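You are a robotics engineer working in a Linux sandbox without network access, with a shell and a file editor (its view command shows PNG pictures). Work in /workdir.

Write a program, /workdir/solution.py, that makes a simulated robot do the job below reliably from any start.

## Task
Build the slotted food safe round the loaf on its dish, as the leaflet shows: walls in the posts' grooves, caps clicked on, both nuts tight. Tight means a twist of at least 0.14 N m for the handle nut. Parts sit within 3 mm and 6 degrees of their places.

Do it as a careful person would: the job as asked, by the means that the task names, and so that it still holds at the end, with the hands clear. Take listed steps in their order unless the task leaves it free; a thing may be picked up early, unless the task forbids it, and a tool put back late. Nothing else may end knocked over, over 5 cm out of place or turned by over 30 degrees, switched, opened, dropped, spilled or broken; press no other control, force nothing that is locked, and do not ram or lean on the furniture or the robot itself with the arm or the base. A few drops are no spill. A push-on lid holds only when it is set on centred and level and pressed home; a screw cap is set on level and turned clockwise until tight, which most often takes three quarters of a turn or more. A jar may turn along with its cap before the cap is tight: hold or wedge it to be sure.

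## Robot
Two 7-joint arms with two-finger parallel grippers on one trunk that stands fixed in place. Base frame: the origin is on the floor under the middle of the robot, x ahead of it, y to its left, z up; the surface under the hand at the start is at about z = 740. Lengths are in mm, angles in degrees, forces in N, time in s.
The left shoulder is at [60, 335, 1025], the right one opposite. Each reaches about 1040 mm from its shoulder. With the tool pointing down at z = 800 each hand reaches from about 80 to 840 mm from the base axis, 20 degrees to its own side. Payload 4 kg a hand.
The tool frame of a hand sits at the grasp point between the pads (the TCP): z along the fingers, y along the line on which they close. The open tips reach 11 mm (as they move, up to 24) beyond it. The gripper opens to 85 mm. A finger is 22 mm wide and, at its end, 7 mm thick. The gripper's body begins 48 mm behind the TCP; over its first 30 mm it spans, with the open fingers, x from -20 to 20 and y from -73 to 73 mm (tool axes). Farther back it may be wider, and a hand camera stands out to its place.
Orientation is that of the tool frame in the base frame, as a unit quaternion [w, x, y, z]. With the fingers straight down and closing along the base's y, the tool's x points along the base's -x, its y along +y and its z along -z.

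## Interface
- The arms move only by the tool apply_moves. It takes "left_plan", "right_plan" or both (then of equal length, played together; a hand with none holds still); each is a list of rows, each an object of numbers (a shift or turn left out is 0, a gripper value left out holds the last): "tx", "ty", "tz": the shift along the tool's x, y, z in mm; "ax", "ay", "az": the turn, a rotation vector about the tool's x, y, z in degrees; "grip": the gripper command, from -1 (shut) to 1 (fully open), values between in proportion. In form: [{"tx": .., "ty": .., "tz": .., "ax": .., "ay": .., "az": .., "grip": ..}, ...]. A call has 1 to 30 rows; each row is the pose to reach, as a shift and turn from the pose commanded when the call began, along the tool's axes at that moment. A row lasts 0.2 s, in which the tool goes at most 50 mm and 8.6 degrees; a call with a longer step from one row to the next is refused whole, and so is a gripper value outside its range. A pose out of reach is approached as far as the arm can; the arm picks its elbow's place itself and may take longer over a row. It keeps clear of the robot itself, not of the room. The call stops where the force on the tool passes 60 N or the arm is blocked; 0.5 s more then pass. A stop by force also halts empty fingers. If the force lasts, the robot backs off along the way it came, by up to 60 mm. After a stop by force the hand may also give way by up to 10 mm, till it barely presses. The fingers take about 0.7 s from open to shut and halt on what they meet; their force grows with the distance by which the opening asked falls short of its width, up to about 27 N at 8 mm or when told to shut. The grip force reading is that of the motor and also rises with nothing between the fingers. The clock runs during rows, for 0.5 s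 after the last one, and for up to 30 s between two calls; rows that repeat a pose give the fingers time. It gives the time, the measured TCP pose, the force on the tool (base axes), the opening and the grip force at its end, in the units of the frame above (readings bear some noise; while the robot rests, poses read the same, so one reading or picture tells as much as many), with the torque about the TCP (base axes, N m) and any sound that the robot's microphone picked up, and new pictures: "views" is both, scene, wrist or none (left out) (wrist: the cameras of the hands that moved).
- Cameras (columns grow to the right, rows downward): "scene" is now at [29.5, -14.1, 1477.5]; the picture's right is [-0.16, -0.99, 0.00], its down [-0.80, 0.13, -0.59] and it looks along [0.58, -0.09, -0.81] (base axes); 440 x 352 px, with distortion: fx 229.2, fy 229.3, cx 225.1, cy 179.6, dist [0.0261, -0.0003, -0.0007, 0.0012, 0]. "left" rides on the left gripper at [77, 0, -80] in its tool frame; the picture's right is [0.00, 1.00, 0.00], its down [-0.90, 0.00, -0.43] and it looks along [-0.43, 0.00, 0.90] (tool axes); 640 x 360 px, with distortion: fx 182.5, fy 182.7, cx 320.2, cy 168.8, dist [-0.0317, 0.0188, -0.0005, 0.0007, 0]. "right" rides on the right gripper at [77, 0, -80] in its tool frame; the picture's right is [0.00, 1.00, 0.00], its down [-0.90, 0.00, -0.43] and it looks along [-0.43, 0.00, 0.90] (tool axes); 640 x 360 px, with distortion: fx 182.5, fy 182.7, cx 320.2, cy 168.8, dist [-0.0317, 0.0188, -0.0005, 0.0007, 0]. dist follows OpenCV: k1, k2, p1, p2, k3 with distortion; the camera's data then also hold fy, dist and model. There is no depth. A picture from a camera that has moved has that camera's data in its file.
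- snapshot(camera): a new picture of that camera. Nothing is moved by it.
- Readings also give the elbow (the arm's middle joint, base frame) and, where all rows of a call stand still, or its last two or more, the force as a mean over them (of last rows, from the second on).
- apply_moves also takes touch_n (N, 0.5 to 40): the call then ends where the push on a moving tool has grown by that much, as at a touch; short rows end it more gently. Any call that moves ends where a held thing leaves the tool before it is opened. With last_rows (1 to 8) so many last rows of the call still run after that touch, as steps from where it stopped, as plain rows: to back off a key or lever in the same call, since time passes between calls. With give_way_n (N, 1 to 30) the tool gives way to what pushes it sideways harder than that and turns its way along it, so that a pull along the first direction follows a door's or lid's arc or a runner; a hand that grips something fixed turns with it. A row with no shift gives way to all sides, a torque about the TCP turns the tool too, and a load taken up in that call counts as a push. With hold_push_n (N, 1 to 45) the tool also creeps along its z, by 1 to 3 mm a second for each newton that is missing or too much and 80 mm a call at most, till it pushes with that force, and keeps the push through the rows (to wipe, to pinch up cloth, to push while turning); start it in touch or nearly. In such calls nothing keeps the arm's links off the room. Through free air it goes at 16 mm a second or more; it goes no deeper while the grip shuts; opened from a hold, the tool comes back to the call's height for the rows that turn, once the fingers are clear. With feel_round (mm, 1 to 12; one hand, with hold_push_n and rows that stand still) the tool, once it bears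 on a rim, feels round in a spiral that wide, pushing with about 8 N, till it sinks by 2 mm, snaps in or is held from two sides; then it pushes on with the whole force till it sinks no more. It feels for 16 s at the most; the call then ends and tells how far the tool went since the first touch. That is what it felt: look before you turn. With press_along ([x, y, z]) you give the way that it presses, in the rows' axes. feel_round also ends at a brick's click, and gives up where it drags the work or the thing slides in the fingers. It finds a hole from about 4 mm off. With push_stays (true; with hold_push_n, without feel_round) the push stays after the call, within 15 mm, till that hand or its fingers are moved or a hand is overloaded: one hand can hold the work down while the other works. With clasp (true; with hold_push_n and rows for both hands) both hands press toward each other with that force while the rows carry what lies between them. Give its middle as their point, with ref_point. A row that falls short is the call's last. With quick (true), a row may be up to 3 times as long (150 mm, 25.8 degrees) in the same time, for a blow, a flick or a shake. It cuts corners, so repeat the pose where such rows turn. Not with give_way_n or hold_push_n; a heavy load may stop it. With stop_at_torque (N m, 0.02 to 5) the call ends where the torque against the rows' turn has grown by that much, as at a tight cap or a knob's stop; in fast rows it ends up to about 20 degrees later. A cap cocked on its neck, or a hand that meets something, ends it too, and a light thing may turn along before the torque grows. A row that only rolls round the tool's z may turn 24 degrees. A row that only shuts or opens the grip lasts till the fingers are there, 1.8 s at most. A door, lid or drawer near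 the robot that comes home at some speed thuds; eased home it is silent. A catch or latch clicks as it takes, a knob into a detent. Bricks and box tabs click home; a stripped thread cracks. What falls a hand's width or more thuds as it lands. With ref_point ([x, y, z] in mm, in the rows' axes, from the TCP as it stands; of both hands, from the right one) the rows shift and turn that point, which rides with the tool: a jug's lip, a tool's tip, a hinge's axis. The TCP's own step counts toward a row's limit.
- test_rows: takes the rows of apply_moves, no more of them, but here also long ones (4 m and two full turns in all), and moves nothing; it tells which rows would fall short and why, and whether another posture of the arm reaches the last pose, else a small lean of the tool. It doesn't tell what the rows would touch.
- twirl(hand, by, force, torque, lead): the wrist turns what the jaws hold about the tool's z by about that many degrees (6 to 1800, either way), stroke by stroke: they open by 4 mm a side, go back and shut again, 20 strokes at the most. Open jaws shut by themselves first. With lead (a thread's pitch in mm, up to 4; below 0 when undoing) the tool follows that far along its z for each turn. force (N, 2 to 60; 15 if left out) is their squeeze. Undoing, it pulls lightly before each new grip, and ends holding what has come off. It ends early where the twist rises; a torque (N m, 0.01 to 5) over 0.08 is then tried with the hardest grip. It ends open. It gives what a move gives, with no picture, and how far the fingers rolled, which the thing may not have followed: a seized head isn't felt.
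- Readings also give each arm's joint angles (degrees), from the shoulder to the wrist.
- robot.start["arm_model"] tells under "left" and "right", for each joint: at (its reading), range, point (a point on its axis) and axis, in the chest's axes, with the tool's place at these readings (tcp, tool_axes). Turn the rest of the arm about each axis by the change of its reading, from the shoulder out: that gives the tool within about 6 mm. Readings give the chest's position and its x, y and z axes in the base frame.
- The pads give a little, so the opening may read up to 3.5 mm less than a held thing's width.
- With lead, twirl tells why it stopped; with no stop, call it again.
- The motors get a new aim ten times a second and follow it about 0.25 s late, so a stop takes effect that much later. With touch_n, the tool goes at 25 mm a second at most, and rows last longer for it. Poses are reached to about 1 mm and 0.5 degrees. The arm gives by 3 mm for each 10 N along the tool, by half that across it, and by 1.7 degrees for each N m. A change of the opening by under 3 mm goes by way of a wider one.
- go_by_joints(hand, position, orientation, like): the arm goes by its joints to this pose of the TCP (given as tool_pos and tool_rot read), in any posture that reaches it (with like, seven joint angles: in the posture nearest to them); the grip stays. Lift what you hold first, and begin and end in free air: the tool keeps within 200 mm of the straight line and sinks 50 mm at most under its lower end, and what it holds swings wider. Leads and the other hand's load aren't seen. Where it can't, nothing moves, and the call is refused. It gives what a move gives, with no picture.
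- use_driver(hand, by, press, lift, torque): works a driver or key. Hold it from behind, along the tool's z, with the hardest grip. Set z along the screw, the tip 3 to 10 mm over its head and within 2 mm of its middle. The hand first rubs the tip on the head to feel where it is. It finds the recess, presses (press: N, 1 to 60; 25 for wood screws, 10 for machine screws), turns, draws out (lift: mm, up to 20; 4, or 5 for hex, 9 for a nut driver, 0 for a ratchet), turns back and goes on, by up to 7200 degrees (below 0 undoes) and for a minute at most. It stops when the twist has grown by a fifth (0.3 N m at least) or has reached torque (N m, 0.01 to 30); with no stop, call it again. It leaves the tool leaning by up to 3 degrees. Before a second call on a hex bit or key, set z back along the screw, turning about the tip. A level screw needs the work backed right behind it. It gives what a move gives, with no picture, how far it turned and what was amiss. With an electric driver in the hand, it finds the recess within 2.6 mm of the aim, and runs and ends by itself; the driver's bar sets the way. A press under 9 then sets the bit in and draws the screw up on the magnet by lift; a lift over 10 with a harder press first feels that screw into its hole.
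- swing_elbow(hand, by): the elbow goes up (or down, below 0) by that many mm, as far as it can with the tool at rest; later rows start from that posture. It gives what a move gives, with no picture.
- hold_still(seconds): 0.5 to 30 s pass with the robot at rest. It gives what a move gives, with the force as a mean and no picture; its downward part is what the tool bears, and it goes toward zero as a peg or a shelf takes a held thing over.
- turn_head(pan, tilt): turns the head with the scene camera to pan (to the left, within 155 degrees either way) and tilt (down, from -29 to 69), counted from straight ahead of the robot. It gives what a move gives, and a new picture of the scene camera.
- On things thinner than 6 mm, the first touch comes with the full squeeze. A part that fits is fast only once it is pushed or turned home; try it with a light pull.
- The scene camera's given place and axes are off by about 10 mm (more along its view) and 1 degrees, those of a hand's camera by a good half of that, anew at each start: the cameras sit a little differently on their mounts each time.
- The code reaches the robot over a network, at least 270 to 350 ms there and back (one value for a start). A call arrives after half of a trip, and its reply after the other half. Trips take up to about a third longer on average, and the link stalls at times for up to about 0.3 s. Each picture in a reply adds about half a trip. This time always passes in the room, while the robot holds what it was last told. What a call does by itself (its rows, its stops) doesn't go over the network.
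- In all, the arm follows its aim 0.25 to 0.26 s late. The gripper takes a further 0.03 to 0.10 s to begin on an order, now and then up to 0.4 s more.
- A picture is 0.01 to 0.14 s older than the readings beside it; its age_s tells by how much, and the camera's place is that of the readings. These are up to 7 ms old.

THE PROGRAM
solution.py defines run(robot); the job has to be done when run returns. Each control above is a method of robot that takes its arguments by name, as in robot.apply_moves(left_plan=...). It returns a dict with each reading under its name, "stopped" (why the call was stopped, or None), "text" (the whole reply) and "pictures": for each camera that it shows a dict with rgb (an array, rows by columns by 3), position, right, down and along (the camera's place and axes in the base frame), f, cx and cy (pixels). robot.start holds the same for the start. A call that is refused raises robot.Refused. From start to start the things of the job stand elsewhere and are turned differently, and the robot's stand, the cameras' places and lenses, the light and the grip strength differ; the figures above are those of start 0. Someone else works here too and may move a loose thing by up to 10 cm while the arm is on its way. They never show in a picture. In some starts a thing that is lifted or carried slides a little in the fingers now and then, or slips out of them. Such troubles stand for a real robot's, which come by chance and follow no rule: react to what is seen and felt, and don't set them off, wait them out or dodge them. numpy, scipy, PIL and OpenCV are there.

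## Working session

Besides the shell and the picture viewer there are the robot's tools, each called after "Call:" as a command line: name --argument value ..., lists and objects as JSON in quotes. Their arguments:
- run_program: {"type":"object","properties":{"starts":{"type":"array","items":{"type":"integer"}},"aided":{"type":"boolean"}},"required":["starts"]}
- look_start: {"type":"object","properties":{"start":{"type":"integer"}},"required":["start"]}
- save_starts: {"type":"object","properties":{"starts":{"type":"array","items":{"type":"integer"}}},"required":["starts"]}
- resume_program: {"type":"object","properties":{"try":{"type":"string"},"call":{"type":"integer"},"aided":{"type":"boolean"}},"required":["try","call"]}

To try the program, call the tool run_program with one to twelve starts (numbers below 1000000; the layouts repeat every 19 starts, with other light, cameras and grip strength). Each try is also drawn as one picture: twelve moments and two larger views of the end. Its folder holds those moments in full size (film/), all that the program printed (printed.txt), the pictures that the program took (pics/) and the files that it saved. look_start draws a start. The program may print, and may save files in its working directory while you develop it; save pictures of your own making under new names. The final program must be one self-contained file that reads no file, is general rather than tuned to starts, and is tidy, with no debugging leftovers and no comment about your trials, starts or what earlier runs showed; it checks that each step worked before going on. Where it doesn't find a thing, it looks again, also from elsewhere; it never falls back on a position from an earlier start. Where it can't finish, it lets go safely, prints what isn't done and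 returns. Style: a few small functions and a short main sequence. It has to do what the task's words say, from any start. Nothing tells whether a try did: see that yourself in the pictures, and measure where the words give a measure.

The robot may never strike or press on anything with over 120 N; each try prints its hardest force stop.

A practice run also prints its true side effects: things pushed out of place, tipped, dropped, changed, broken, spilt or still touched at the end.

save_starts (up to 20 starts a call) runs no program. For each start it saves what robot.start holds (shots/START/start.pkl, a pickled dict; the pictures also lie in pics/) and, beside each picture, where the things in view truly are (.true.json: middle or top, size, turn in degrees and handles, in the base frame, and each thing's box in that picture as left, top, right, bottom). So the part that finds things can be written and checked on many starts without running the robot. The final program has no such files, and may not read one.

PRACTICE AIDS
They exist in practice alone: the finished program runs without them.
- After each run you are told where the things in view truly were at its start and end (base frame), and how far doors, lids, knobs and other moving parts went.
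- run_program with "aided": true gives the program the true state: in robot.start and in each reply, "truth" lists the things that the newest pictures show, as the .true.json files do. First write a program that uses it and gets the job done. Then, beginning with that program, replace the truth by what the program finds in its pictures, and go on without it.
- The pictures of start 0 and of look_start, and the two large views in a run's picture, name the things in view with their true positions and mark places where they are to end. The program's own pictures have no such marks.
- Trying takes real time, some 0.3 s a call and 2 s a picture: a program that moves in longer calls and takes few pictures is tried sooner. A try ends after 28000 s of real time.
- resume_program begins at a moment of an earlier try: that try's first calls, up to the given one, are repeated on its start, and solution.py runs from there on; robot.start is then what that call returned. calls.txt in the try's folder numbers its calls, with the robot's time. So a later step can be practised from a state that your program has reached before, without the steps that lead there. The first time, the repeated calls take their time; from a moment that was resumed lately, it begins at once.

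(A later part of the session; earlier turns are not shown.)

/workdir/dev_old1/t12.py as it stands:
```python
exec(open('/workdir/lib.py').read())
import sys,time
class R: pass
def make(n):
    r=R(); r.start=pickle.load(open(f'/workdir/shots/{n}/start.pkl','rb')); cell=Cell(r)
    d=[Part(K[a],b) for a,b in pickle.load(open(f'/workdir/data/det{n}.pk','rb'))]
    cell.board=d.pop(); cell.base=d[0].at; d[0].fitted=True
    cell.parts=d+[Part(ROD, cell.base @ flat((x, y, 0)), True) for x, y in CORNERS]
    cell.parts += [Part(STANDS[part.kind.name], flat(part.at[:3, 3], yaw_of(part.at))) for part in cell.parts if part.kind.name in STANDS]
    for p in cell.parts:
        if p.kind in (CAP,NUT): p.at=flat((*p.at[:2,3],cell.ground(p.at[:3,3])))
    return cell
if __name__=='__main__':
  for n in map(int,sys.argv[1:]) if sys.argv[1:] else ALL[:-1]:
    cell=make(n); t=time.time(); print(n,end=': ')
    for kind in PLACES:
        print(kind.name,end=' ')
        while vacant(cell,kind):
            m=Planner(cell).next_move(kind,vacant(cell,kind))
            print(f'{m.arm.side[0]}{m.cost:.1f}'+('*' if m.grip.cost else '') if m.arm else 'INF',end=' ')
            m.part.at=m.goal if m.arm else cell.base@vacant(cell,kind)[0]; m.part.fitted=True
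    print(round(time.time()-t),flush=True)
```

```bash
cd /workdir && wc -l dev/[a-h]_*.py && cat dev/fake.py | cut -c1-220 && cat build.py
```

```text
   96 dev/a_geom.py
  158 dev/b_shapes.py
  361 dev/c_vision.py
  242 dev/e_arm.py
  143 dev/f_cell.py
  184 dev/g_plan.py
  402 dev/h_steps.py
 1586 total
exec(open('/workdir/dev/t12.py').read().split("if __name__")[0])
n=int(sys.argv[1]); FAIL=float(sys.argv[2]) if sys.argv[2:] else 0
c0=make(n); tumble(c0,n); rng=np.random.default_rng(int(sys.argv[3]) if sys.argv[3:] else 0)
def fit(shots,kind,T,*a,**k): return Fit(T.copy(),0 if rng.random()<FAIL/3 else 90,100)
def fit_tumbled(shots,kind,T):
    t=tilt_of(T)
    return Fit(kind.resting(flat(T[:3,3]),BOARD) if 1<t<25 else T,90,100)
def detect(shots,kind,count,chart,known): return [Fit(flat((400+rng.random()*50,-250+rng.random()*50,BOARD)),90,100)]
def detect_fallen(shots,kind,chart,known): return [Fit(kind.resting(kind.centred(flat((400+rng.random()*50,-50+rng.random()*50,BOARD))@pose(turn=LYING[kind][1][0])),BOARD),95,100)] if kind in LYING and rng.random()<.6 el
exec(open('/workdir/dev/harness.py').read()); CK=None; LIMIT[:]=99,9999
WANT=[]; _grasp=grasp
def grasp(move,goal):
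    WANT[:]=[move.grip.width]; ps=c0.parts; c0.parts=[]
    try: _grasp(move,goal)
    finally: c0.parts=ps; WANT.clear()
class Fake:
    class Refused(Exception): pass
    def __init__(s):
        s.start=c0.robot.start; s.st={k:v for k,v in s.start.items() if k!='truth'}; s.st['text']=''; s.st['stopped']=None; s.k=0; s.t=0
    def T(s,h):
        T=pose(s.st[h+'_tool_pos']); T[:3,:3]=Rotation.from_quat(np.roll(s.st[h+'_tool_rot'],-1)).as_matrix(); return T
    def set(s,h,T): s.st={**s.st,h+'_tool_pos':T[:3,3].tolist(),h+'_tool_rot':np.roll(Rotation.from_matrix(T[:3,:3]).as_quat(),1).tolist(),'time_s':s.t}
    def apply_moves(s,**k):
        h='left' if 'left_plan' in k else 'right'; rows=k[h+'_plan']; assert 1<=len(rows)<=30; prev=np.eye(4); s.t+=.85+.2*len(rows)
        for r in rows:
            P=pose([r[a] for a in('tx','ty','tz')],[r[a] for a in('ax','ay','az')]); d=vec(inv(prev)@P); prev=P
            assert norm(d[:3])<=50 and (norm(d[3:])<=(25 if k.get('quick') else 8.6) or norm(d[:5])<1e-6 and abs(d[5])<=24),d
        s.set(h,s.T(h)@P); s.st['stopped']=None; s.st['heard']='snap'
        if 'grip' in r:
            o=(r['grip']+1)*42.6; near=[p for p in c0.parts if p.kind in KIT and p.distance(carry(s.T(h),[[0,0,15]]))<6]
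            if near and o<s.st[h+'_opening']: o=max(o,GRIPS[min(near,key=lambda p:(not p.fitted and 0,p.distance(carry(s.T(h),[[0,0,18]])))).kind][0].width)
            if WANT: o=WANT.pop()
            s.st[h+'_opening']=o
        if 'stop_at_torque' in k:
            s.k+=1
            if s.k%20==0: s.st['stopped']='torque'; s.st[h+'_wrist_torque']=[0,0,.22]
        if len(rows)==2 and 'grip' not in r: s.st[h+'_wrist_torque']=[0,0,rng.random()*.5]
        if rng.random()<FAIL/5: s.st['stopped']='the held thing left the tool'
        return s.st
    def go_by_joints(s,hand,position,orientation,like):
        s.st={**s.st,hand+'_tool_pos':position,hand+'_tool_rot':orientation}; return s.st
    def snapshot(s,camera):
        P=s.T(camera)@HAND_CAMERA; s.t+=.5
        return {**s.st,'pictures':{camera:{**s.start['pictures'][camera],'position':P[:3,3],'right':P[:3,0],'down':P[:3,1],'along':P[:3,2]}}}
spy=Spy(Fake()); c0.robot=spy; spy.cell=c0; T0=time.time()
Cell.survey=lambda c:[a.unwind(a.home) for a in c.arms]
experiment(c0); print('t',spy.r.t,'calls',spy.n,'pics',len(spy.pics),'cpu',time.process_time()); open('/tmp/fake.log','w').write('\n'.join(LOG))
import sys,glob,pickle,base64
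# build.py EXPERIMENT [RUN CALL]
src=''.join(open(f).read() for f in sorted(glob.glob('/workdir/dev/[a-h]_*.py')))
if sys.argv[1]!='final':
    ck=None
    if len(sys.argv)>2:
        tag,blob=pickle.load(open(f'/workdir/runs/{sys.argv[2]}/ck.pkl','rb'))[int(sys.argv[3])]; ck=base64.b64encode(blob).decode(); print('from',tag)
    src+=open('/workdir/dev/harness.py').read()+f'CK = {ck!r}\n'
    x=open(f'/workdir/dev/{sys.argv[1]}.py').read()
    src+=(open('/workdir/dev/known.txt').read() if 'skip_survey' in x else '')+x
compile(src,'s','exec'); open('/workdir/solution.py','w').write(src)
```

```bash
cd /workdir && cat dev/h_steps.py
```

```text
# ---------------------------------------------------------------- taking and putting

def sight(cell, move):
    """Looks at a part from close by and takes note of how it lies. Gives the pictures."""
    part, kind = move.part, move.part.kind
    arm, opening = move.arm or cell.handiest(part.at[:3, 3]), move.grip.gape if move.arm else 40
    hover = raised(move.start @ move.grip.tool, 45) if move.arm else pointing_down((0, 0, 0))
    if not move.arm or part.fallen and not kind.tumbles:
        hover[:3, 3] = *kind.middle(part.at)[:2], part.top + 60
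    stops = arm.lookouts(hover, opening)
    first = 1 if kind in (POST, WALL) and not part.fallen else 2
    stops, shots = stops[:first][::-1] + stops[first:3], []
    for T in stops:
        shots.append(arm.look_from(T, opening))
        if len(shots) >= min(first, len(stops)):
            spread = np.minimum(4 if part.fallen else kind.loose, (3, 3, 3 if len(shots) > 1 else 0.3, 4, 4, 10))
            found = fit_tumbled(shots, kind, part.at) if kind.tumbles else refit(shots, kind, part.at, spread)
            if found.share > 0.6 or found.share < 0.15:
                break
    if not shots or found.share < 0.42:
        cell.lose(part, part.at[:3, 3])
        raise Trouble(f'the {kind.name} is not where it was seen')
    part.at = cell.settled(kind, found.at)
    return shots


def reach_in(arm, goal):
    poses = line(arm.aim, withdrawn(goal, 25), 5)
    arm.follow(poses + line(poses[-1], goal, 5) + [goal], touch_n=6)
    if (arm.tool - goal)[2, 3] > 2.5:
        raise Trouble('the fingers met something')
    return goal


def straddle(arm, goal):
    """Lifts a flat part that is almost as wide as the fingers open: one comes down beside it and pushes it along while the other sinks.
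    Gives the goal as it has risen with the part."""
    side, toe = goal[:3, 1], carry(goal, (0, 42.7, tip(85)))

    def tool(aside, height, tilt):
        return withdrawn(moved(turned(goal, np.cross(UP, side) * tilt, toe), side * aside), height)

    arm.follow(line(arm.aim, tool(4, 8, 5), 5) + line(tool(4, 8, 5), tool(4, -3.5, 5), 1.5), touch_n=3)
    level = (arm.aim - tool(4, 0, 5))[2, 3]
    if level > 2.2:
        raise Trouble('the fingers met something')
    sweep = [tool(aside, level, tilt) for aside, tilt in zip(range(3, -6, -1), (5, 5, 5, 5, 5, 3.5, 2, 1, 0))]
    arm.follow(sweep + [tool(-5, level - 2.5, 0)], touch_n=20)
    arm.jaws(81)
    hold = inv(arm.tool) @ goal
    arm.go(raised(arm.aim, 12), 3)
    return arm.tool @ hold


def grasp(move, goal):
    """Shuts the fingers on the part, which the tool would hold as planned if it were at the goal."""
    arm, part, grip = move.arm, move.part, move.grip
    arm.jaws(max(grip.width - (4 if part.kind is LOAF else 21), 0))
    if abs(arm.opening - grip.width + 0.5) > (10 if part.kind.tumbles and not move.final else 3) or arm.opening < 1:
        raise Trouble(f'the fingers missed the {part.kind.name}')
    arm.held, arm.width, arm.clicked = part, arm.opening, False
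    arm.in_hand = moved(inv(grip.tool), (inv(arm.tool) @ goal)[:3, 3] * (1, 0, 1))


def draw_out(arm, height):
    """Lifts the held part, unless it is wedged and would take something along. Tells whether it did."""
    arm.follow([raised(arm.aim, 5)] * 3)
    free = arm.read('force')[2] > -3.5
    arm.go(raised(arm.aim, height - 5 if free else -5), 14)
    return free


def take(cell, move):
    arm, goal = move.arm, move.start @ move.grip.tool
    cell.spoilt.append(goal)
    arm.travel(withdrawn(goal, 45), move.grip.gape)
    arm.settle()
    grasp(move, (straddle if move.grip.width > 80 else reach_in)(arm, goal))
    if not draw_out(arm, 40):
        raise Trouble(f'the {move.part.kind.name} is wedged')
    cell.spoilt.pop()


def hand_over(move):
    """Passes the held part to the other hand. Gives that hand's move."""
    giver, taker, gape = move.arm, move.onward.arm, move.onward.grip.gape + 12
    giver.travel(move.goal @ inv(giver.in_hand))
    goal = giver.tool @ giver.in_hand @ move.onward.grip.tool
    if not taker.proceed(withdrawn(goal, 100), gape):
        raise Trouble('the hands do not meet')
    taker.settle()
    try:
        grasp(move.onward, reach_in(taker, goal))
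        giver.held = None
    finally:
        (giver if taker.held else taker).back_off(100, move.grip.gape if taker.held else gape)
    return move.onward


def lower(arm, goal, entry=0, touch=6):
    """Lowers the hand toward the goal till it touches. Tells how far above the goal that is."""
    height, heights = (arm.aim - goal)[2, 3], []
    while height > -9:
        height -= 2 if height < 9 or abs(height - entry - 2) < 8 else 5
        heights.append(height)
    arm.follow([raised(goal, height) for height in heights], touch_n=touch)
    return (arm.tool - goal)[2, 3]


TAPS = [(0, 0, 0), (0, 1.3, 0), (0, -1.3, 0), (1.2, 0.6, 0.5), (-1.2, -0.6, 0.5), (1.2, -0.6, -0.5), (-1.2, 0.6, -0.5),
        (0, 2.5, 0), (0, -2.5, 0), (2.3, 0, 0), (-2.3, 0, 0)]


def tap_in(arm, goal, entry):
    """Taps a long part on its way in, a little aside each time, till it enters; pushed, it would swing in the fingers."""
    top, inside = entry + 6, max(entry - (11 if arm.held.kind is WALL else 4), 1.5)
    for x, y, yaw in TAPS:
        aside = goal @ arm.in_hand @ flat((x, y, 0), yaw) @ inv(arm.in_hand)
        over = [raised(T, top - (T - goal)[2, 3]) for T in (arm.aim, aside)]
        arm.follow(over + line(over[1], raised(aside, inside - 2.5), 0.75), touch_n=2.5)
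        height = (arm.tool - goal)[2, 3]
        if height < inside:
            return lower(arm, aside)
        top = height + 2.5
    return height


def feel_in(arm, goal, entry):
    """Lowers a small part, and feels round for the way in where it sticks."""
    height = lower(arm, goal, entry)
    if height > entry / 2 + 0.5:
        arm.rows([np.eye(4)] * 3, hold_push_n=10, feel_round=3, press_along=(-arm.aim[2, :3]).tolist())
        height = lower(arm, moved(goal, (*(arm.aim - goal)[:2, 3], 0)))
    return height


def seat(arm, goal, entry):
    """Brings the held part down into its place. Tells how far it stays above it."""
    kind = arm.held.kind
    height = (lower if kind is LOAF else feel_in if kind in (POST, CAP, NUT) else tap_in)(arm, goal, entry)
    if 2.5 < height < min(entry - 6, entry * 0.8):
        height = lower(arm, moved(goal, (*(arm.aim - goal)[:2, 3], 0)), touch=12)
    return height - 1.5 * (kind is CAP)


def release(arm, at, opening):
    arm.held.at, arm.held = at, None
    arm.back_off(45, opening)


def set_down(move, at):
    """Sets the held part down by touch alone, into its stand if it has one."""
    arm, stand = move.arm, STANDS.get(move.part.kind.name)
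    goal, entry = at @ inv(arm.in_hand), stand.size[2] if stand else 10
    arm.travel(raised(goal, entry + 20))
    arm.settle()
    arm.go(raised(goal, entry + 10), 5, touch_n=3)
    height = (seat if stand else lower)(arm, goal, entry)
    release(arm, raised(at, max(height - 1, 0)), move.grip.gape)


def aim(cell, arm, place, height, doubt=False):
    """Looks at the held part and at the safe, and stops so high over the place. Gives the tool's pose for the part to sit there.
    Unless the part is in doubt, it takes a much better fit to believe that it has slid far."""
    arm.settle()
    shot, kind = arm.look(), arm.held.kind
    spread = 2, 0, 3 if kind is WALL else 1.5, 3 if kind is HANDLE else 0, 3, 0
    near, far = fit([shot], kind, arm.held.at, spread, CLOSE, shot.tool), refit([shot], kind, arm.held.at, spread, frame=shot.tool)
    found = far if far.share > near.share + (0.05 if doubt else 0.25) else near
    if found.share > 0.45:
        arm.in_hand = inv(shot.tool) @ found.at
    elif found.share < 0.2 and found.shown > 10:
        raise Trouble(f'the {kind.name} has slid in the fingers')
    if not cell.track([shot]):
        raise Trouble('the safe is not where it was seen')
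    goal = cell.base @ place @ inv(arm.in_hand)
    if arm.follow(line(arm.aim, raised(goal, height + 4), 5) + [raised(goal, height)] * 2, touch_n=3):
        arm.go(raised(arm.aim, 8))
    return goal


def click(arm):
    """Presses a cap on, harder and harder. Tells whether it clicked."""
    for push in (14, 20, 28):
        if not arm.clicked:
            arm.go(raised(arm.aim, -12), 2, touch_n=push - max(arm.read('force')[2], 0) * 0.5)
    return arm.clicked


def inspect(cell, part, shots, sure):
    """Checks that a part sits in its place, with more pictures in case of doubt. sure: it was felt to go home."""
    kind = part.kind
    for last in (False, True):
        cell.track(shots)
        found = fit(shots, kind, part.at, (0.5, 0.5, 2, 0.3, 0.3, 3), CLOSE)
        high = not sure and (found.at - part.at)[2, 3] > (1 if kind is CAP else 2)
        if kind is LOAF or found.share > (0.25 if sure else 0.4) and not high:
            return
        if not last:
            shots = cell.find_safe()
    if high:
        part.at, part.fitted = found.at, False
    else:
        cell.lose(part, part.at[:3, 3])
    raise Trouble(f'the {kind.name} is not in its place')


def put(cell, move):
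    """Fits the held part to the safe and lets go of it."""
    arm, part, kind = move.arm, move.part, move.part.kind
    place, entry = inv(cell.base) @ move.goal, ENTRY[kind]
    arm.travel(raised(move.goal @ inv(arm.in_hand), max(entry, ROD_TOP - place[2, 3]) + 17))
    if kind in (DISH, LOAF):
        aim(cell, arm, place, entry + 17)
    enough = entry - 10 if kind is POST else min(entry / 2, 7)      # once on its rod, a post slides home by itself
    for attempt in range(4):
        height = seat(arm, aim(cell, arm, place, entry + 7, attempt > 0), entry)
        if height < enough or not draw_out(arm, entry + 17 - height):
            break
    else:
        raise Trouble(f'the {kind.name} does not go in')
    sure = click(arm) if kind is CAP else height < 2.5
    part.fitted = True
    release(arm, cell.base @ place, move.grip.gape)
    inspect(cell, part, [arm.look()], sure)


def vacant(cell, kind):
    return [place for place in PLACES[kind] if not any(gap(part.at, cell.base @ place) < 10 for part in cell.fitted(kind))]


def bring(cell, kind):
    """Fits one more part of this kind, or brings it to where it is better taken."""
    if len(cell.loose(kind) + cell.fitted(kind)) < KIT[kind]:
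        cell.seek(kind)
    if not cell.loose(kind):
        raise Trouble(f'a {kind.name} is nowhere to be seen')
    move = Planner(cell).next_move(kind, vacant(cell, kind))
    sight(cell, move)
    move = Planner(cell).way(move.part, move.place)
    if not move.arm:
        raise Trouble(f'no hand gets at the {kind.name}')
    take(cell, move)
    try:
        move = hand_over(move) if move.onward else move
        put(cell, move) if move.final else set_down(move, move.goal)
    finally:
        if move.arm.held:
            set_down(move, move.start)
    if kind is POST and not move.final:
        cell.lose(move.part, move.goal[:3, 3])


# ---------------------------------------------------------------- setting right and tightening

def centre(cell, part):
    """Shifts the loaf till it lies in the middle."""
    place, = PLACES[part.kind]
    for last in (False, False, True):
        cell.track(sight(cell, Planner(cell).fitting(part, place)))
        off, askew = gap(part.at, cell.base), abs(wrap(yaw_of(inv(cell.base) @ part.at), 180))
        if off < (2.5 if last else 1.6) and askew < 4:
            return
        move = Planner(cell).fitting(part, place)
        if last or not move.arm:
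            raise Trouble(f'the {part.kind.name} lies {off:.1f} mm off the middle')
        take(cell, move)
        set_down(move, move.goal)


def best_hold(cell, tools, swing=0):
    """The arm and the pose, of these, at which it works with the least strain."""
    return min(itertools.product(cell.arms, tools),
               key=lambda pair: pair[0].strain(pair[1] @ np.array(rolls(-swing, swing))).max() + 0.3 * pair[0].parked)


def rolls(*angles):
    return [pose(turn=(0, 0, angle)) for angle in angles]


def square(cell, post):
    """Turns a post back that the walls have twisted, by pressing the side of the fingers on one of its outer faces."""
    faces = [flat((0, 0, 0), turn) @ pointing_down((-25, 0, 70 + tip(6)), 180) for turn in (0, 90)]
    arm, tool = best_hold(cell, [post.at @ face for face in faces])
    face = inv(post.at) @ tool
    for last in (False, False, True):
        shot = arm.look_from(raised(post.at @ face, 38), 6)
        cell.track([shot])
        found = fit([shot], POST, post.at, (0.7, 0.7, 0.3, 0, 0, 6), CLOSE)
        askew = abs(wrap(yaw_of(found.at) - yaw_of(post.at)))
        if askew < (4.5 if last else 2.5):
            return
        if last:
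            raise Trouble(f'a post stays twisted by {askew:.0f} degrees')
        tool = moved(post.at, (*(found.at - post.at)[:2, 3], 0)) @ face
        arm.settle()
        if not arm.go(tool, 5, touch_n=5):
            arm.follow([tool @ pose((x, 0, 0)) for x in (1.5, 3, 4, 5, 5.7, 5.7)], touch_n=4)
        arm.follow([tool] + line(tool, raised(tool, 38), 15))


SWING, LOBE, TIGHT = 42, 45, 0.21


def roll_of(arm, hold):
    return turn_of(inv(hold) @ arm.aim)[2]


def strokes(arm, hold, count, rows):
    """So many times: goes back with open fingers, and turns the nut on with a light grip in so many rows. Tells whether it resisted."""
    now = roll_of(arm, hold)
    angles = np.concatenate([np.r_[np.linspace(start, -SWING, 5), np.linspace(-SWING, SWING, rows + 1)] for start in [now] + [SWING] * (count - 1)])
    return arm.rows(rolls(*angles - now), ([30] * 5 + [17] * (rows + 1)) * count, stop_at_torque=0.1)


def wrench(arm, hold):
    """Turns the nut on in small steps with the hardest grip, pressing the safe onto the board. Tells whether it got tight."""
    if roll_of(arm, hold) > 0:
        arm.rows(rolls(0, -LOBE / 2, -LOBE), 30)
    arm.jaws(0)
    arm.rows([pose((0, 0, 4))])
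    proofs = 0
    for _ in range(int((SWING - roll_of(arm, hold)) / 4)):
        if proofs < 2:
            arm.rows(rolls(2, 4))
            proofs += arm.read('wrist_torque')[2] >= TIGHT
    arm.follow([arm.aim, raised(arm.aim, (hold - arm.aim)[2, 3])], 30)
    return proofs >= 2


def tighten(cell, nut):
    """Turns a nut down stroke by stroke till it is tight."""
    holds = [cell.base @ pointing_down((*(inv(cell.base) @ nut.at)[:2, 3], ROOF_TOP + 8.5 + tip(20)), yaw) for yaw in (0, 180)]
    arm, hold = best_hold(cell, holds, SWING)
    place = inv(cell.base) @ hold
    inspect(cell, nut, [arm.look_from(raised(hold, 45), 30)], True)
    hold = cell.base @ place
    arm.settle()
    if arm.follow(line(arm.aim, hold, 5) + [hold], touch_n=6):
        raise Trouble('the fingers met something at the nut')
    tight = any(strokes(arm, hold, *pace) and wrench(arm, hold) for pace in [(3, 4)] * 7 + [(2, 8)] * 12)
    arm.back_off(45, 30)
    nut.at = raised(nut.at, BOARD + ROOF_TOP + 6 - nut.at[2, 3])
    inspect(cell, nut, [arm.look()], False)
    if not tight:
        raise Trouble('a nut does not get tight')


# ---------------------------------------------------------------- the job

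def let_go(cell):
    """Empties the hands and lifts them clear."""
    for arm in cell.arms:
        if arm.held:
            lower(arm, raised(arm.aim, BOARD - arm.aim[2, 3]))
            release(arm, arm.tool @ arm.in_hand, arm.opening + 13)
        elif not arm.parked:
            arm.back_off(50, np.clip(arm.opening + 6, 20, 85))


FINISH = {LOAF: centre, POST: square, NUT: tighten}
FINISHED_AFTER = {LOAF: [LOAF], WALL: [POST, LOAF], NUT: [NUT]}


def build(cell, kind):
    """Fits all parts of a kind and does the work that follows. After trouble it makes sure of the safe and goes on."""
    troubles = []
    for _ in range(3 * KIT[kind] + 12):
        unfinished = [part for what in FINISHED_AFTER.get(kind, []) for part in cell.fitted(what) if not part.finished]
        try:
            if vacant(cell, kind):
                bring(cell, kind)
            elif unfinished:
                FINISH[unfinished[0].kind](cell, unfinished[0])
                unfinished[0].finished = True
            else:
                return
        except Trouble as trouble:
            print(f'Trouble: {trouble}')
            troubles.append(str(trouble))
            let_go(cell)
            if troubles.count(str(trouble)) > 3:
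                raise
            cell.find_safe()
            for loaf in cell.fitted(LOAF):
                loaf.finished = False
    raise Trouble(f'too many attempts at the {kind.name}')


def run(robot):
    cell, todo = Cell(robot), list(PLACES)
    try:
        cell.survey()
        while todo:
            build(cell, todo[0])
            todo.pop(0)
    except Trouble as trouble:
        print(f'Not done: {", ".join(kind.name for kind in todo)} ({trouble})')
    for arm in cell.arms:
        arm.park()
```

```bash
cd /workdir && cat dev/e_arm.py dev/f_cell.py
```

```text
# ---------------------------------------------------------------- the arms

UPPER, FORE, WRIST, FAR, NEAR = 420.8, 314.3, 309.0, 722.0, 265.0
HIGH = 1030.0


@cache
def hand_points(opening):
    """Points on the skin of the hand, its camera and the wrist, in the tool frame."""
    return np.vstack([block(low, high, 8 if high[2] > -15 else 13) for low, high in hand(opening).boxes]
                     + [block((50, -25, -110), (105, 25, -62), 13)] + [ring(46, -z, corners=12) for z in range(75, 360, 25)])


def line(a, b, step=45.0, turn=8.0):
    """Poses from a to b, one a row."""
    rest = turn_of(inv(a) @ b)
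    rows = int(max(1, np.ceil(norm(b[:3, 3] - a[:3, 3]) / step), np.ceil(norm(rest) / turn)))
    return [moved(a @ pose(turn=rest * f), (b - a)[:3, 3] * f) for f in np.arange(1, rows + 1) / rows]


def thinned(poses, step, turn):
    """As few of the poses as keep each row within these limits."""
    kept = poses[:1]
    for T, after in zip(poses[1:], poses[2:]):
        ahead = as_row(inv(kept[-1]) @ after)
        if norm(ahead[:3]) > step or norm(ahead[3:]) > turn:
            kept.append(T)
    return kept + poses[-1:]


class Arm:
    def __init__(self, cell, side):
        start = cell.robot.start
        self.cell, self.side, self.sign = cell, side, 1 if side == 'left' else -1
        self.shoulder = np.add(start['chest position'], start['arm_model'][side]['point'][1])
        self.home = pointing_down((330, 600 * self.sign, HIGH), 100 * self.sign)
        self.camera, self.bias = Camera(), np.zeros(3)
        self.aim = self.tool        # the pose last commanded, which the tool misses anew with each move
        self.held, self.in_hand, self.width, self.clicked = None, None, 0.0, False

    def read(self, name):
        return np.array(self.cell.state[f'{self.side}_{name}'], float)

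    @property
    def tool(self):
        T = pose(self.read('tool_pos') + self.bias)
        T[:3, :3] = Rotation.from_quat(np.roll(self.read('tool_rot'), -1)).as_matrix()
        return T

    @property
    def opening(self):
        return float(self.read('opening'))

    @property
    def parked(self):
        return gap(self.tool, self.home) < 30

    def stretch(self, T):
        """From the shoulder to the wrist."""
        return T[..., :3, 3] - WRIST * T[..., :3, 2] - self.shoulder

    def wrist(self, T):
        """With the elbow up: how far the wrist is swivelled and bent, and its roll, which cannot pass 0."""
        v, y, z = self.stretch(T), T[..., :3, 1], T[..., :3, 2]
        span, side = np.linalg.norm(v, axis=-1, keepdims=True), np.cross(UP, v)
        side /= np.linalg.norm(side, axis=-1, keepdims=True)
        dip = np.arccos(np.clip((FORE ** 2 + span ** 2 - UPPER ** 2) / (2 * FORE * span), -1, 1))
        forearm = v * np.cos(dip) + np.cross(side, v) * np.sin(dip)
        axis = np.cross(forearm, z)
        return between(axis, side), between(forearm, z), np.degrees(np.arctan2((np.cross(y, axis) * z).sum(-1), (axis * y).sum(-1))) % 360

    def twist(self, T):
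        """The tool's yaw, counted so that it runs without a jump over the range of the last joint."""
        v = self.stretch(T)
        return np.degrees(np.arctan2(v[..., 1], v[..., 0])) + self.wrist(T)[2]

    def strain(self, T):
        """0 for an easy pose, 1 at the limit of what the arm can do."""
        span, (swivel, bend, roll) = np.linalg.norm(self.stretch(T), axis=-1), self.wrist(T)
        return np.maximum(0, 1 + np.max([(span - FAR) / 70, (NEAR - span) / 50, (swivel - 85) / 30, (bend - 110) / 10, (25 - bend) / 20,
                                         (abs(roll - 180) - 158) / 25], 0))

    def within_reach(self, T):
        """The pose, shifted level toward or away from the shoulder as far as needed."""
        v = self.stretch(T)
        low, high = np.sqrt(np.maximum(np.square([NEAR, FAR]) - v[2] ** 2, 0))
        return moved(T, np.r_[v[:2] * (np.clip(norm(v[:2]), low, high) / norm(v[:2]) - 1), 0])

    def rows(self, steps, opening=None, **options):
        """One call, with its rows given as steps in the tool frame, and an opening for all or for each. Tells whether it was stopped."""
        rows = np.array([as_row(T) for T in steps])
        table = rows if opening is None else np.c_[rows, np.clip(np.broadcast_to(opening, len(rows)) / 42.6 - 1, -1, 1)]
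        plan = [dict(zip(('tx', 'ty', 'tz', 'ax', 'ay', 'az', 'grip'), row)) for row in table.tolist()]
        self.cell.state = self.cell.robot.apply_moves(**{f'{self.side}_plan': plan}, **options)
        short = self.reckon(rows, 'hold_push_n' in options)
        self.clicked = 'snap' in str(self.cell.state.get('heard')) or self.clicked
        if self.held and (self.opening < max(self.width - 2.5, 1) or 'left the tool' in str(self.cell.state['stopped'])):
            part, self.held = self.held, None
            self.cell.lose(part, self.tool[:3, 3])
            raise Trouble(f'the {part.kind.name} slipped out of the fingers')
        return bool(self.cell.state['stopped']) or short

    def reckon(self, rows, pushed):
        """Works out which pose is commanded after a call. Tells whether the arm fell short."""
        way = np.linspace(np.r_[np.zeros((1, 6)), rows[:-1]], rows, 50).reshape(-1, 6)
        misses = np.linalg.norm(way - as_row(inv(self.aim) @ self.tool), axis=1)
        last = misses.argmin() if self.cell.state['stopped'] and not pushed else -1
        self.aim = self.aim @ pose(way[last, :3], way[last, 3:])
        if pushed:
            self.aim = moved(self.aim, (self.tool - self.aim)[:3, 3])
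        elif misses[last] > 9 or 'now the measured one' in str(self.cell.state['stopped']):
            self.aim = self.tool
        return misses[last] > 9 and not pushed

    def jaws(self, opening):
        self.rows([np.eye(4)], opening)

    def follow(self, poses, opening=None, **options):
        """Goes through poses of the base frame. Tells whether it was stopped."""
        while poses:
            steps = list(itertools.takewhile(lambda T: norm(turn_of(T)) < 165, inv(self.aim) @ np.array(poses[:30])))
            lead = line(np.eye(4), steps[0], 49)[:-1]
            steps = (lead + steps)[:30]
            poses = poses[len(steps) - len(lead):]
            if self.rows(steps, opening, **options):
                return True
        return False

    def go(self, goal, step=20.0, opening=None, **options):
        """Goes straight to the goal. Tells whether it was stopped."""
        return self.follow(line(self.aim, goal, step), opening, **options)

    def back_off(self, distance, opening):
        """Opens the fingers and draws them away."""
        self.follow([self.aim] + line(self.aim, withdrawn(self.aim, distance), 15), opening)

    def look(self):
        shot = Shot(self.cell.robot.snapshot(camera=self.side)['pictures'][self.side], self.camera)
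        shift = 0.2 * (shot.tool - self.tool)[:3, 3]
        self.bias, self.aim = self.bias + shift, moved(self.aim, shift)
        if self.held:
            self.held.at = shot.tool @ self.in_hand
        shot.things = [Part(part.kind, part.at, part.fitted) for part in self.cell.parts] + [Part(hand(round(self.opening)), shot.tool)]
        return shot

    def skin(self, opening):
        """Points on the hand and on what it holds, in the tool frame."""
        points = hand_points(round(opening))
        return np.r_[points, carry(self.in_hand, self.held.kind.skin)] if self.held else points

    def sweep(self, a, b):
        """Poses from a to b, on which the tool keeps toward the upright and the wrist does not roll past its stop."""
        f = np.linspace(0, 1, 120)[:, None]
        z = a[:3, 2] + (b - a)[:3, 2] * f - UP * 2 * f * (1 - f) * norm((b - a)[:3, 2])
        y = np.cross(z, (1, 0, 0))
        y, z = (v / np.linalg.norm(v, axis=1, keepdims=True) for v in (y, z))
        poses = np.tile(np.eye(4), (len(f), 1, 1))
        poses[:, :3] = np.stack([np.cross(y, z), y, z, a[:3, 3] + (b - a)[:3, 3] * f], -1)
        rolls = self.wrist(poses)[2] - np.linspace(self.wrist(a)[2], self.wrist(b)[2], len(f))
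        return [T @ pose(turn=(0, 0, roll)) for T, roll in zip(poses, rolls)]

    def route(self, goal, opening, turn):
        """Up, across and down to the goal, as low as leaves room all the way across."""
        start, skin, best = self.aim, self.skin(max(opening or 0, self.opening)), None
        sweep = self.sweep(start, goal)
        checks, rows = thinned(sweep, 15, 8), thinned(sweep, 42, turn - 0.5)
        ends = min(self.cell.room([T], skin) for T in (start, goal))

        def aloft(poses):
            lifted = [raised(T, height - T[2, 3]) for T in poses]
            return [T if np.allclose(T, start) or np.allclose(T, goal) else self.within_reach(T) for T in lifted]

        for height in max(start[2, 3], goal[2, 3]) + np.arange(0, 300, 20):
            across = aloft(checks)
            a, b = across[0], across[-1]
            room = min(self.cell.room(across, skin), self.cell.room(line(start, a, 15) + line(b, goal, 15), skin) + 30 - ends)
            if best is None or room > best[0] + 1:
                best = room, [start] + aloft(rows) + [b, goal, goal]
            if room >= 25:
                break
        return [T for a, b in zip(best[1], best[1][1:]) for T in line(a, b, 48, turn)]

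    def is_at(self, goal, within):
        return norm(as_row(inv(self.tool) @ goal)) < within

    def proceed(self, goal, opening=None):
        """Goes by the route, an empty hand turning faster. Tells whether it got there."""
        return not self.follow(self.route(goal, opening, 8 if self.held else 15), opening, quick=not self.held) and self.is_at(goal, 8)

    def travel(self, goal, opening=None):
        self.cell.other(self).park()
        if self.is_at(goal, 4) and abs(self.opening - (opening or self.opening)) < 2:
            return
        if not self.proceed(goal, opening) and (self.cell.state['stopped'] or not self.unwind(goal).proceed(goal, opening)):
            raise Trouble(f'the {self.side} hand did not get through: {self.cell.state["stopped"]}')

    def lookouts(self, hover, opening):
        """Upright poses at about that place to look down from: the most alike first, then others well apart in their twist."""
        poses = []
        for turn in range(0, 360, 20):
            T = self.within_reach(pointing_down(hover[:3, 3], yaw_of(hover) + turn))
            while self.cell.room([T], hand_points(round(opening))) < 15:
                T = self.within_reach(raised(T, 15))
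            poses.append(T)
        aim = 0.9 * self.twist(hover) + 0.1 * self.twist(self.tool)
        chosen = []
        for T in sorted(poses, key=lambda T: abs(self.twist(T) - aim)):
            if self.strain(T) < 1.01 and all(abs(self.twist(T) - self.twist(other)) > 70 for other in chosen):
                chosen.append(T)
        return chosen

    def look_from(self, T, opening):
        self.travel(T, opening)
        return self.look()

    def park(self):
        if not self.parked:
            self.proceed(self.home) or self.unwind(self.home)

    def by_joints(self, goal, like):
        """Goes to the goal by the joints, in the posture nearest to those angles, if it can."""
        with contextlib.suppress(self.cell.robot.Refused):
            self.cell.state = self.cell.robot.go_by_joints(hand=self.side, position=(goal[:3, 3] - self.bias).tolist(), like=like,
                                                           orientation=np.roll(Rotation.from_matrix(goal[:3, :3]).as_quat(), 1).tolist())
            self.aim = goal

    def settle(self):
        """In free air, before fine work: makes sure that the reckoning has not drifted."""
        if norm(as_row(inv(self.aim) @ self.tool) * (1, 1, 1, 3, 3, 3)) > 1.8:
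            self.by_joints(self.aim, self.read('joint angles').tolist())

    def unwind(self, goal):
        """Rises, and goes by the joints to high above the goal, into the posture with the elbow up."""
        height = HIGH + (self.held.kind.size[2] if self.held else 0)
        if self.aim[2, 3] < height - 30:
            self.go(self.within_reach(raised(self.aim, height - self.aim[2, 3])), 45)
        over = self.within_reach(raised(goal, max(height - goal[2, 3], 0)))
        bearing = np.degrees(np.arctan2(*self.stretch(over)[1::-1]))
        self.by_joints(over, [-self.sign * bearing, 15, -10, 90, 0, 70, self.sign * (180 - self.wrist(over)[2])])
        return self


# ---------------------------------------------------------------- the work place

class Cell:
    """The robot and what it knows of the things on the table."""

    def __init__(self, robot):
        self.robot, self.state = robot, robot.start
        self.arms = [Arm(self, 'right'), Arm(self, 'left')]
        self.parts, self.board, self.base = [], None, None
        self.lost = []              # kind and last known place of parts that went missing
        self.spoilt = []            # tool poses at which a grip failed

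    def other(self, arm):
        return self.arms[arm is self.arms[0]]

    def loose(self, kind):
        return [part for part in self.parts if part.kind is kind and not part.fitted]

    def fitted(self, kind):
        return [part for part in self.parts if part.kind is kind and part.fitted]

    def near(self, cloud, within, but=()):
        """The distances from the points to the things that may be within so much of them."""
        low, high, held = cloud.min(0), cloud.max(0), [arm.held for arm in self.arms]
        close = [part for part in self.parts if part not in but and part not in held
                 and norm(part.at[:3, 3] - np.clip(part.at[:3, 3], low, high)) < norm(part.kind.size * np.array([0.5, 0.5, 1])) + within]
        return [part.distance(cloud[cloud[:, 2] < part.top + within], within) for part in close]

    def room(self, poses, points, but=()):
        """The least distance from points riding on these poses to anything that stands about."""
        cloud = np.concatenate([carry(T, points) for T in poses])
        return min([60.0, cloud[:, 2].min() - BOARD] + self.near(cloud, 60, but))

    def settled(self, kind, T):
        """The pose, right way up if either way will do, made level and laid on a surface where it nearly is."""
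        T = max(T @ kind.twins, key=lambda twin: round(twin[2, 2], 1))
        axis = max([*T[:3, :3].T, *-T[:3, :3].T], key=lambda axis: axis[2])
        T = turned(T, np.degrees(np.cross(axis, UP)), kind.middle(T)) if between(axis, UP) < 2 else T
        poses = [kind.resting(T, level) for level in (TABLE, BOARD, BOARD + ROOF_TOP)]
        return next((rest for rest in poses if abs((rest - T)[2, 3]) < 2.5), T)

    def handiest(self, point):
        return min(self.arms, key=lambda arm: abs(norm((point - arm.shoulder)[:2]) - 450))

    def views(self, arm, centre):
        """Pictures of the arm's half of the table, from high and low and from opposite sides."""
        stops = ((-200, 330, 1130, 30), (-200, 110, 1130, 15), (-80, 20, 1020, 15), (-10, 10, 1010, 100), (100, 130, 1130, 180), (100, 380, 1130, 180))
        poses = [pointing_down((centre[0] + x, centre[1] + y * arm.sign, z), yaw * arm.sign) @ pose(-HAND_CAMERA[:3, 3]) for x, y, z, yaw in stops]
        return [arm.look_from(arm.within_reach(T), 85) for T in poses]

    def views_over(self, point, height):
        arm = self.handiest(point)
        return [arm.look_from(T, 85) for T in arm.lookouts(pointing_down((*point[:2], height), yaw_of(arm.tool) + 180), 85)[:3]]

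    def survey(self):
        rough = rough_base([Shot(picture, Camera()) for picture in self.state['pictures'].values()])
        for arm in self.arms[::-1]:
            arm.unwind(arm.home).park()
        self.take_stock(rough, [self.views(arm, rough[:2, 3]) for arm in self.arms])

    def take_stock(self, rough, series):
        shots = sum(series, [])
        bases = [gauge(own, rough) for own in series]
        self.base = quarter_turned(shots, BASE, fit(shots, BASE, bases[0], BASE.loose, (2, 1.5)).at)
        centre = self.base[:2, 3]
        self.parts = [Part(BASE, self.base, True)] + [Part(ROD, self.base @ flat((x, y, 0)), True) for x, y in CORNERS]
        self.board, = [Part(PLANK, found.at) for found in detect(shots, PLANK, 1, Chart(centre, (400, 650), 5), self.parts)]
        self.parts += [Part(LEAFLET, found.at) for found in detect(shots, LEAFLET, 1, Chart(centre + (200, 0), (130, 550), 2), self.parts)]
        for kind, count in KIT.items():
            self.parts += [Part(kind, self.guess(kind, found.at)) for found in detect(shots, kind, count, self.whole_table(), self.parts)]
        self.parts += [Part(STANDS[part.kind.name], flat(part.at[:3, 3], yaw_of(part.at))) for part in self.parts if part.kind.name in STANDS]

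    def whole_table(self):
        return Chart(self.board.at[:2, 3] + (50, 0), (320, 600), 2)

    def guess(self, kind, T):
        """The likely pose of a part that was seen from afar."""
        on_board = self.board.distance(np.array([[*T[:2, 3], BOARD - 5]])) < 0
        return kind.resting(T, BOARD if on_board else TABLE) if T[2, 3] < BOARD + 20 else T

    def lose(self, part, point):
        self.parts.remove(part)
        self.lost.append((part.kind, point))

    def seek(self, kind):
        """Looks for a part that is missing: where it was last, then all over the table."""
        shots = []
        for point in [point for what, point in self.lost if what is kind][-1:]:
            shots = self.views_over(point, max(point[2], BOARD + 170))
            if self.discover(kind, shots, Chart(point, (300, 300), 2), 0.4 if kind is LOAF else 0.6):
                return
        self.discover(kind, shots + [shot for arm in self.arms for shot in self.views(arm, self.base[:2, 3])], self.whole_table(), 0.35 if kind is LOAF else 0.45)

    def discover(self, kind, shots, chart, share):
        """Takes note of a part that lies on the chart or on the safe, where none is known or was missed. Tells whether there is one."""
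        safe = Chart(self.base[:2, 3], (85, 85), 2, BOARD + (ROOF_TOP if self.fitted(ROOF) else 50))
        alike = [part for part in self.parts if part.kind is LEAFLET or part.kind.colour == kind.colour and part.kind is not BASE]
        missed = [flat(point) for what, point in self.lost if what is kind]

        def possible(T):
            solid = [part for part in self.parts if part.fitted or part in alike]
            return sum(gap(T, other) < 12 for other in missed) < 3 and min(part.distance(carry(T, kind.skin)) for part in solid) > -4

        fits = [found for chart, known in ((chart, self.parts), (safe, alike))
                for found in [*detect(shots, kind, 3, chart, known), *detect_fallen(shots, kind, chart, known)]]
        for found in sorted(fits, key=lambda found: -found.met / (found.shown + 40)):
            T = self.guess(kind, found.at) if kind.tumbles else self.settled(kind, found.at)
            if found.share > (0.3 if kind.tumbles else share) and possible(T):
                self.parts.append(Part(kind, T))
                return True
        return False

    def guide(self):
        """The part of the safe that is best seen from above, and the other parts that help to place it."""
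        guide = (self.fitted(ROOF) + self.fitted(BASE))[0]
        return guide, [(part.kind, inv(guide.at) @ part.at) for part in self.fitted(POST) + self.fitted(WALL) if guide.kind is BASE]

    def track(self, shots):
        """Follows the safe, which slides easily. Tells whether it is about where it was."""
        guide, riders = self.guide()
        found = refit(shots, guide.kind, guide.at, (1, 1, 0, 0, 0, 0.4), CLOSE, riders=riders)
        if found.shown > 60 and found.share > 0.45:
            self.shift_safe(found.at @ inv(guide.at))
        return found.shown <= 60 or found.share > 0.45

    def find_safe(self):
        """Looks at the safe from several sides, and searches for it if it has been moved. Gives the pictures."""
        shots = self.views_over(self.base[:3, 3], BOARD + 230)
        if not self.track(shots):
            guide, riders = self.guide()
            for shot in shots:
                shot.things = [thing for thing in shot.things if not thing.fitted]
            starts = [moved(guide.at, (x, y, 0)) for x in range(-90, 91, 30) for y in range(-90, 91, 30)]
            found = max((fit(shots, guide.kind, T, (20, 20, 0, 0, 0, 10), WIDE, riders=riders[:4]) for T in starts), key=lambda found: found.score)
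            self.shift_safe(found.at @ inv(guide.at))
        return shots

    def shift_safe(self, shift):
        self.base = shift @ self.base
        for part in self.parts:
            if part.fitted:
                part.at = shift @ part.at
```

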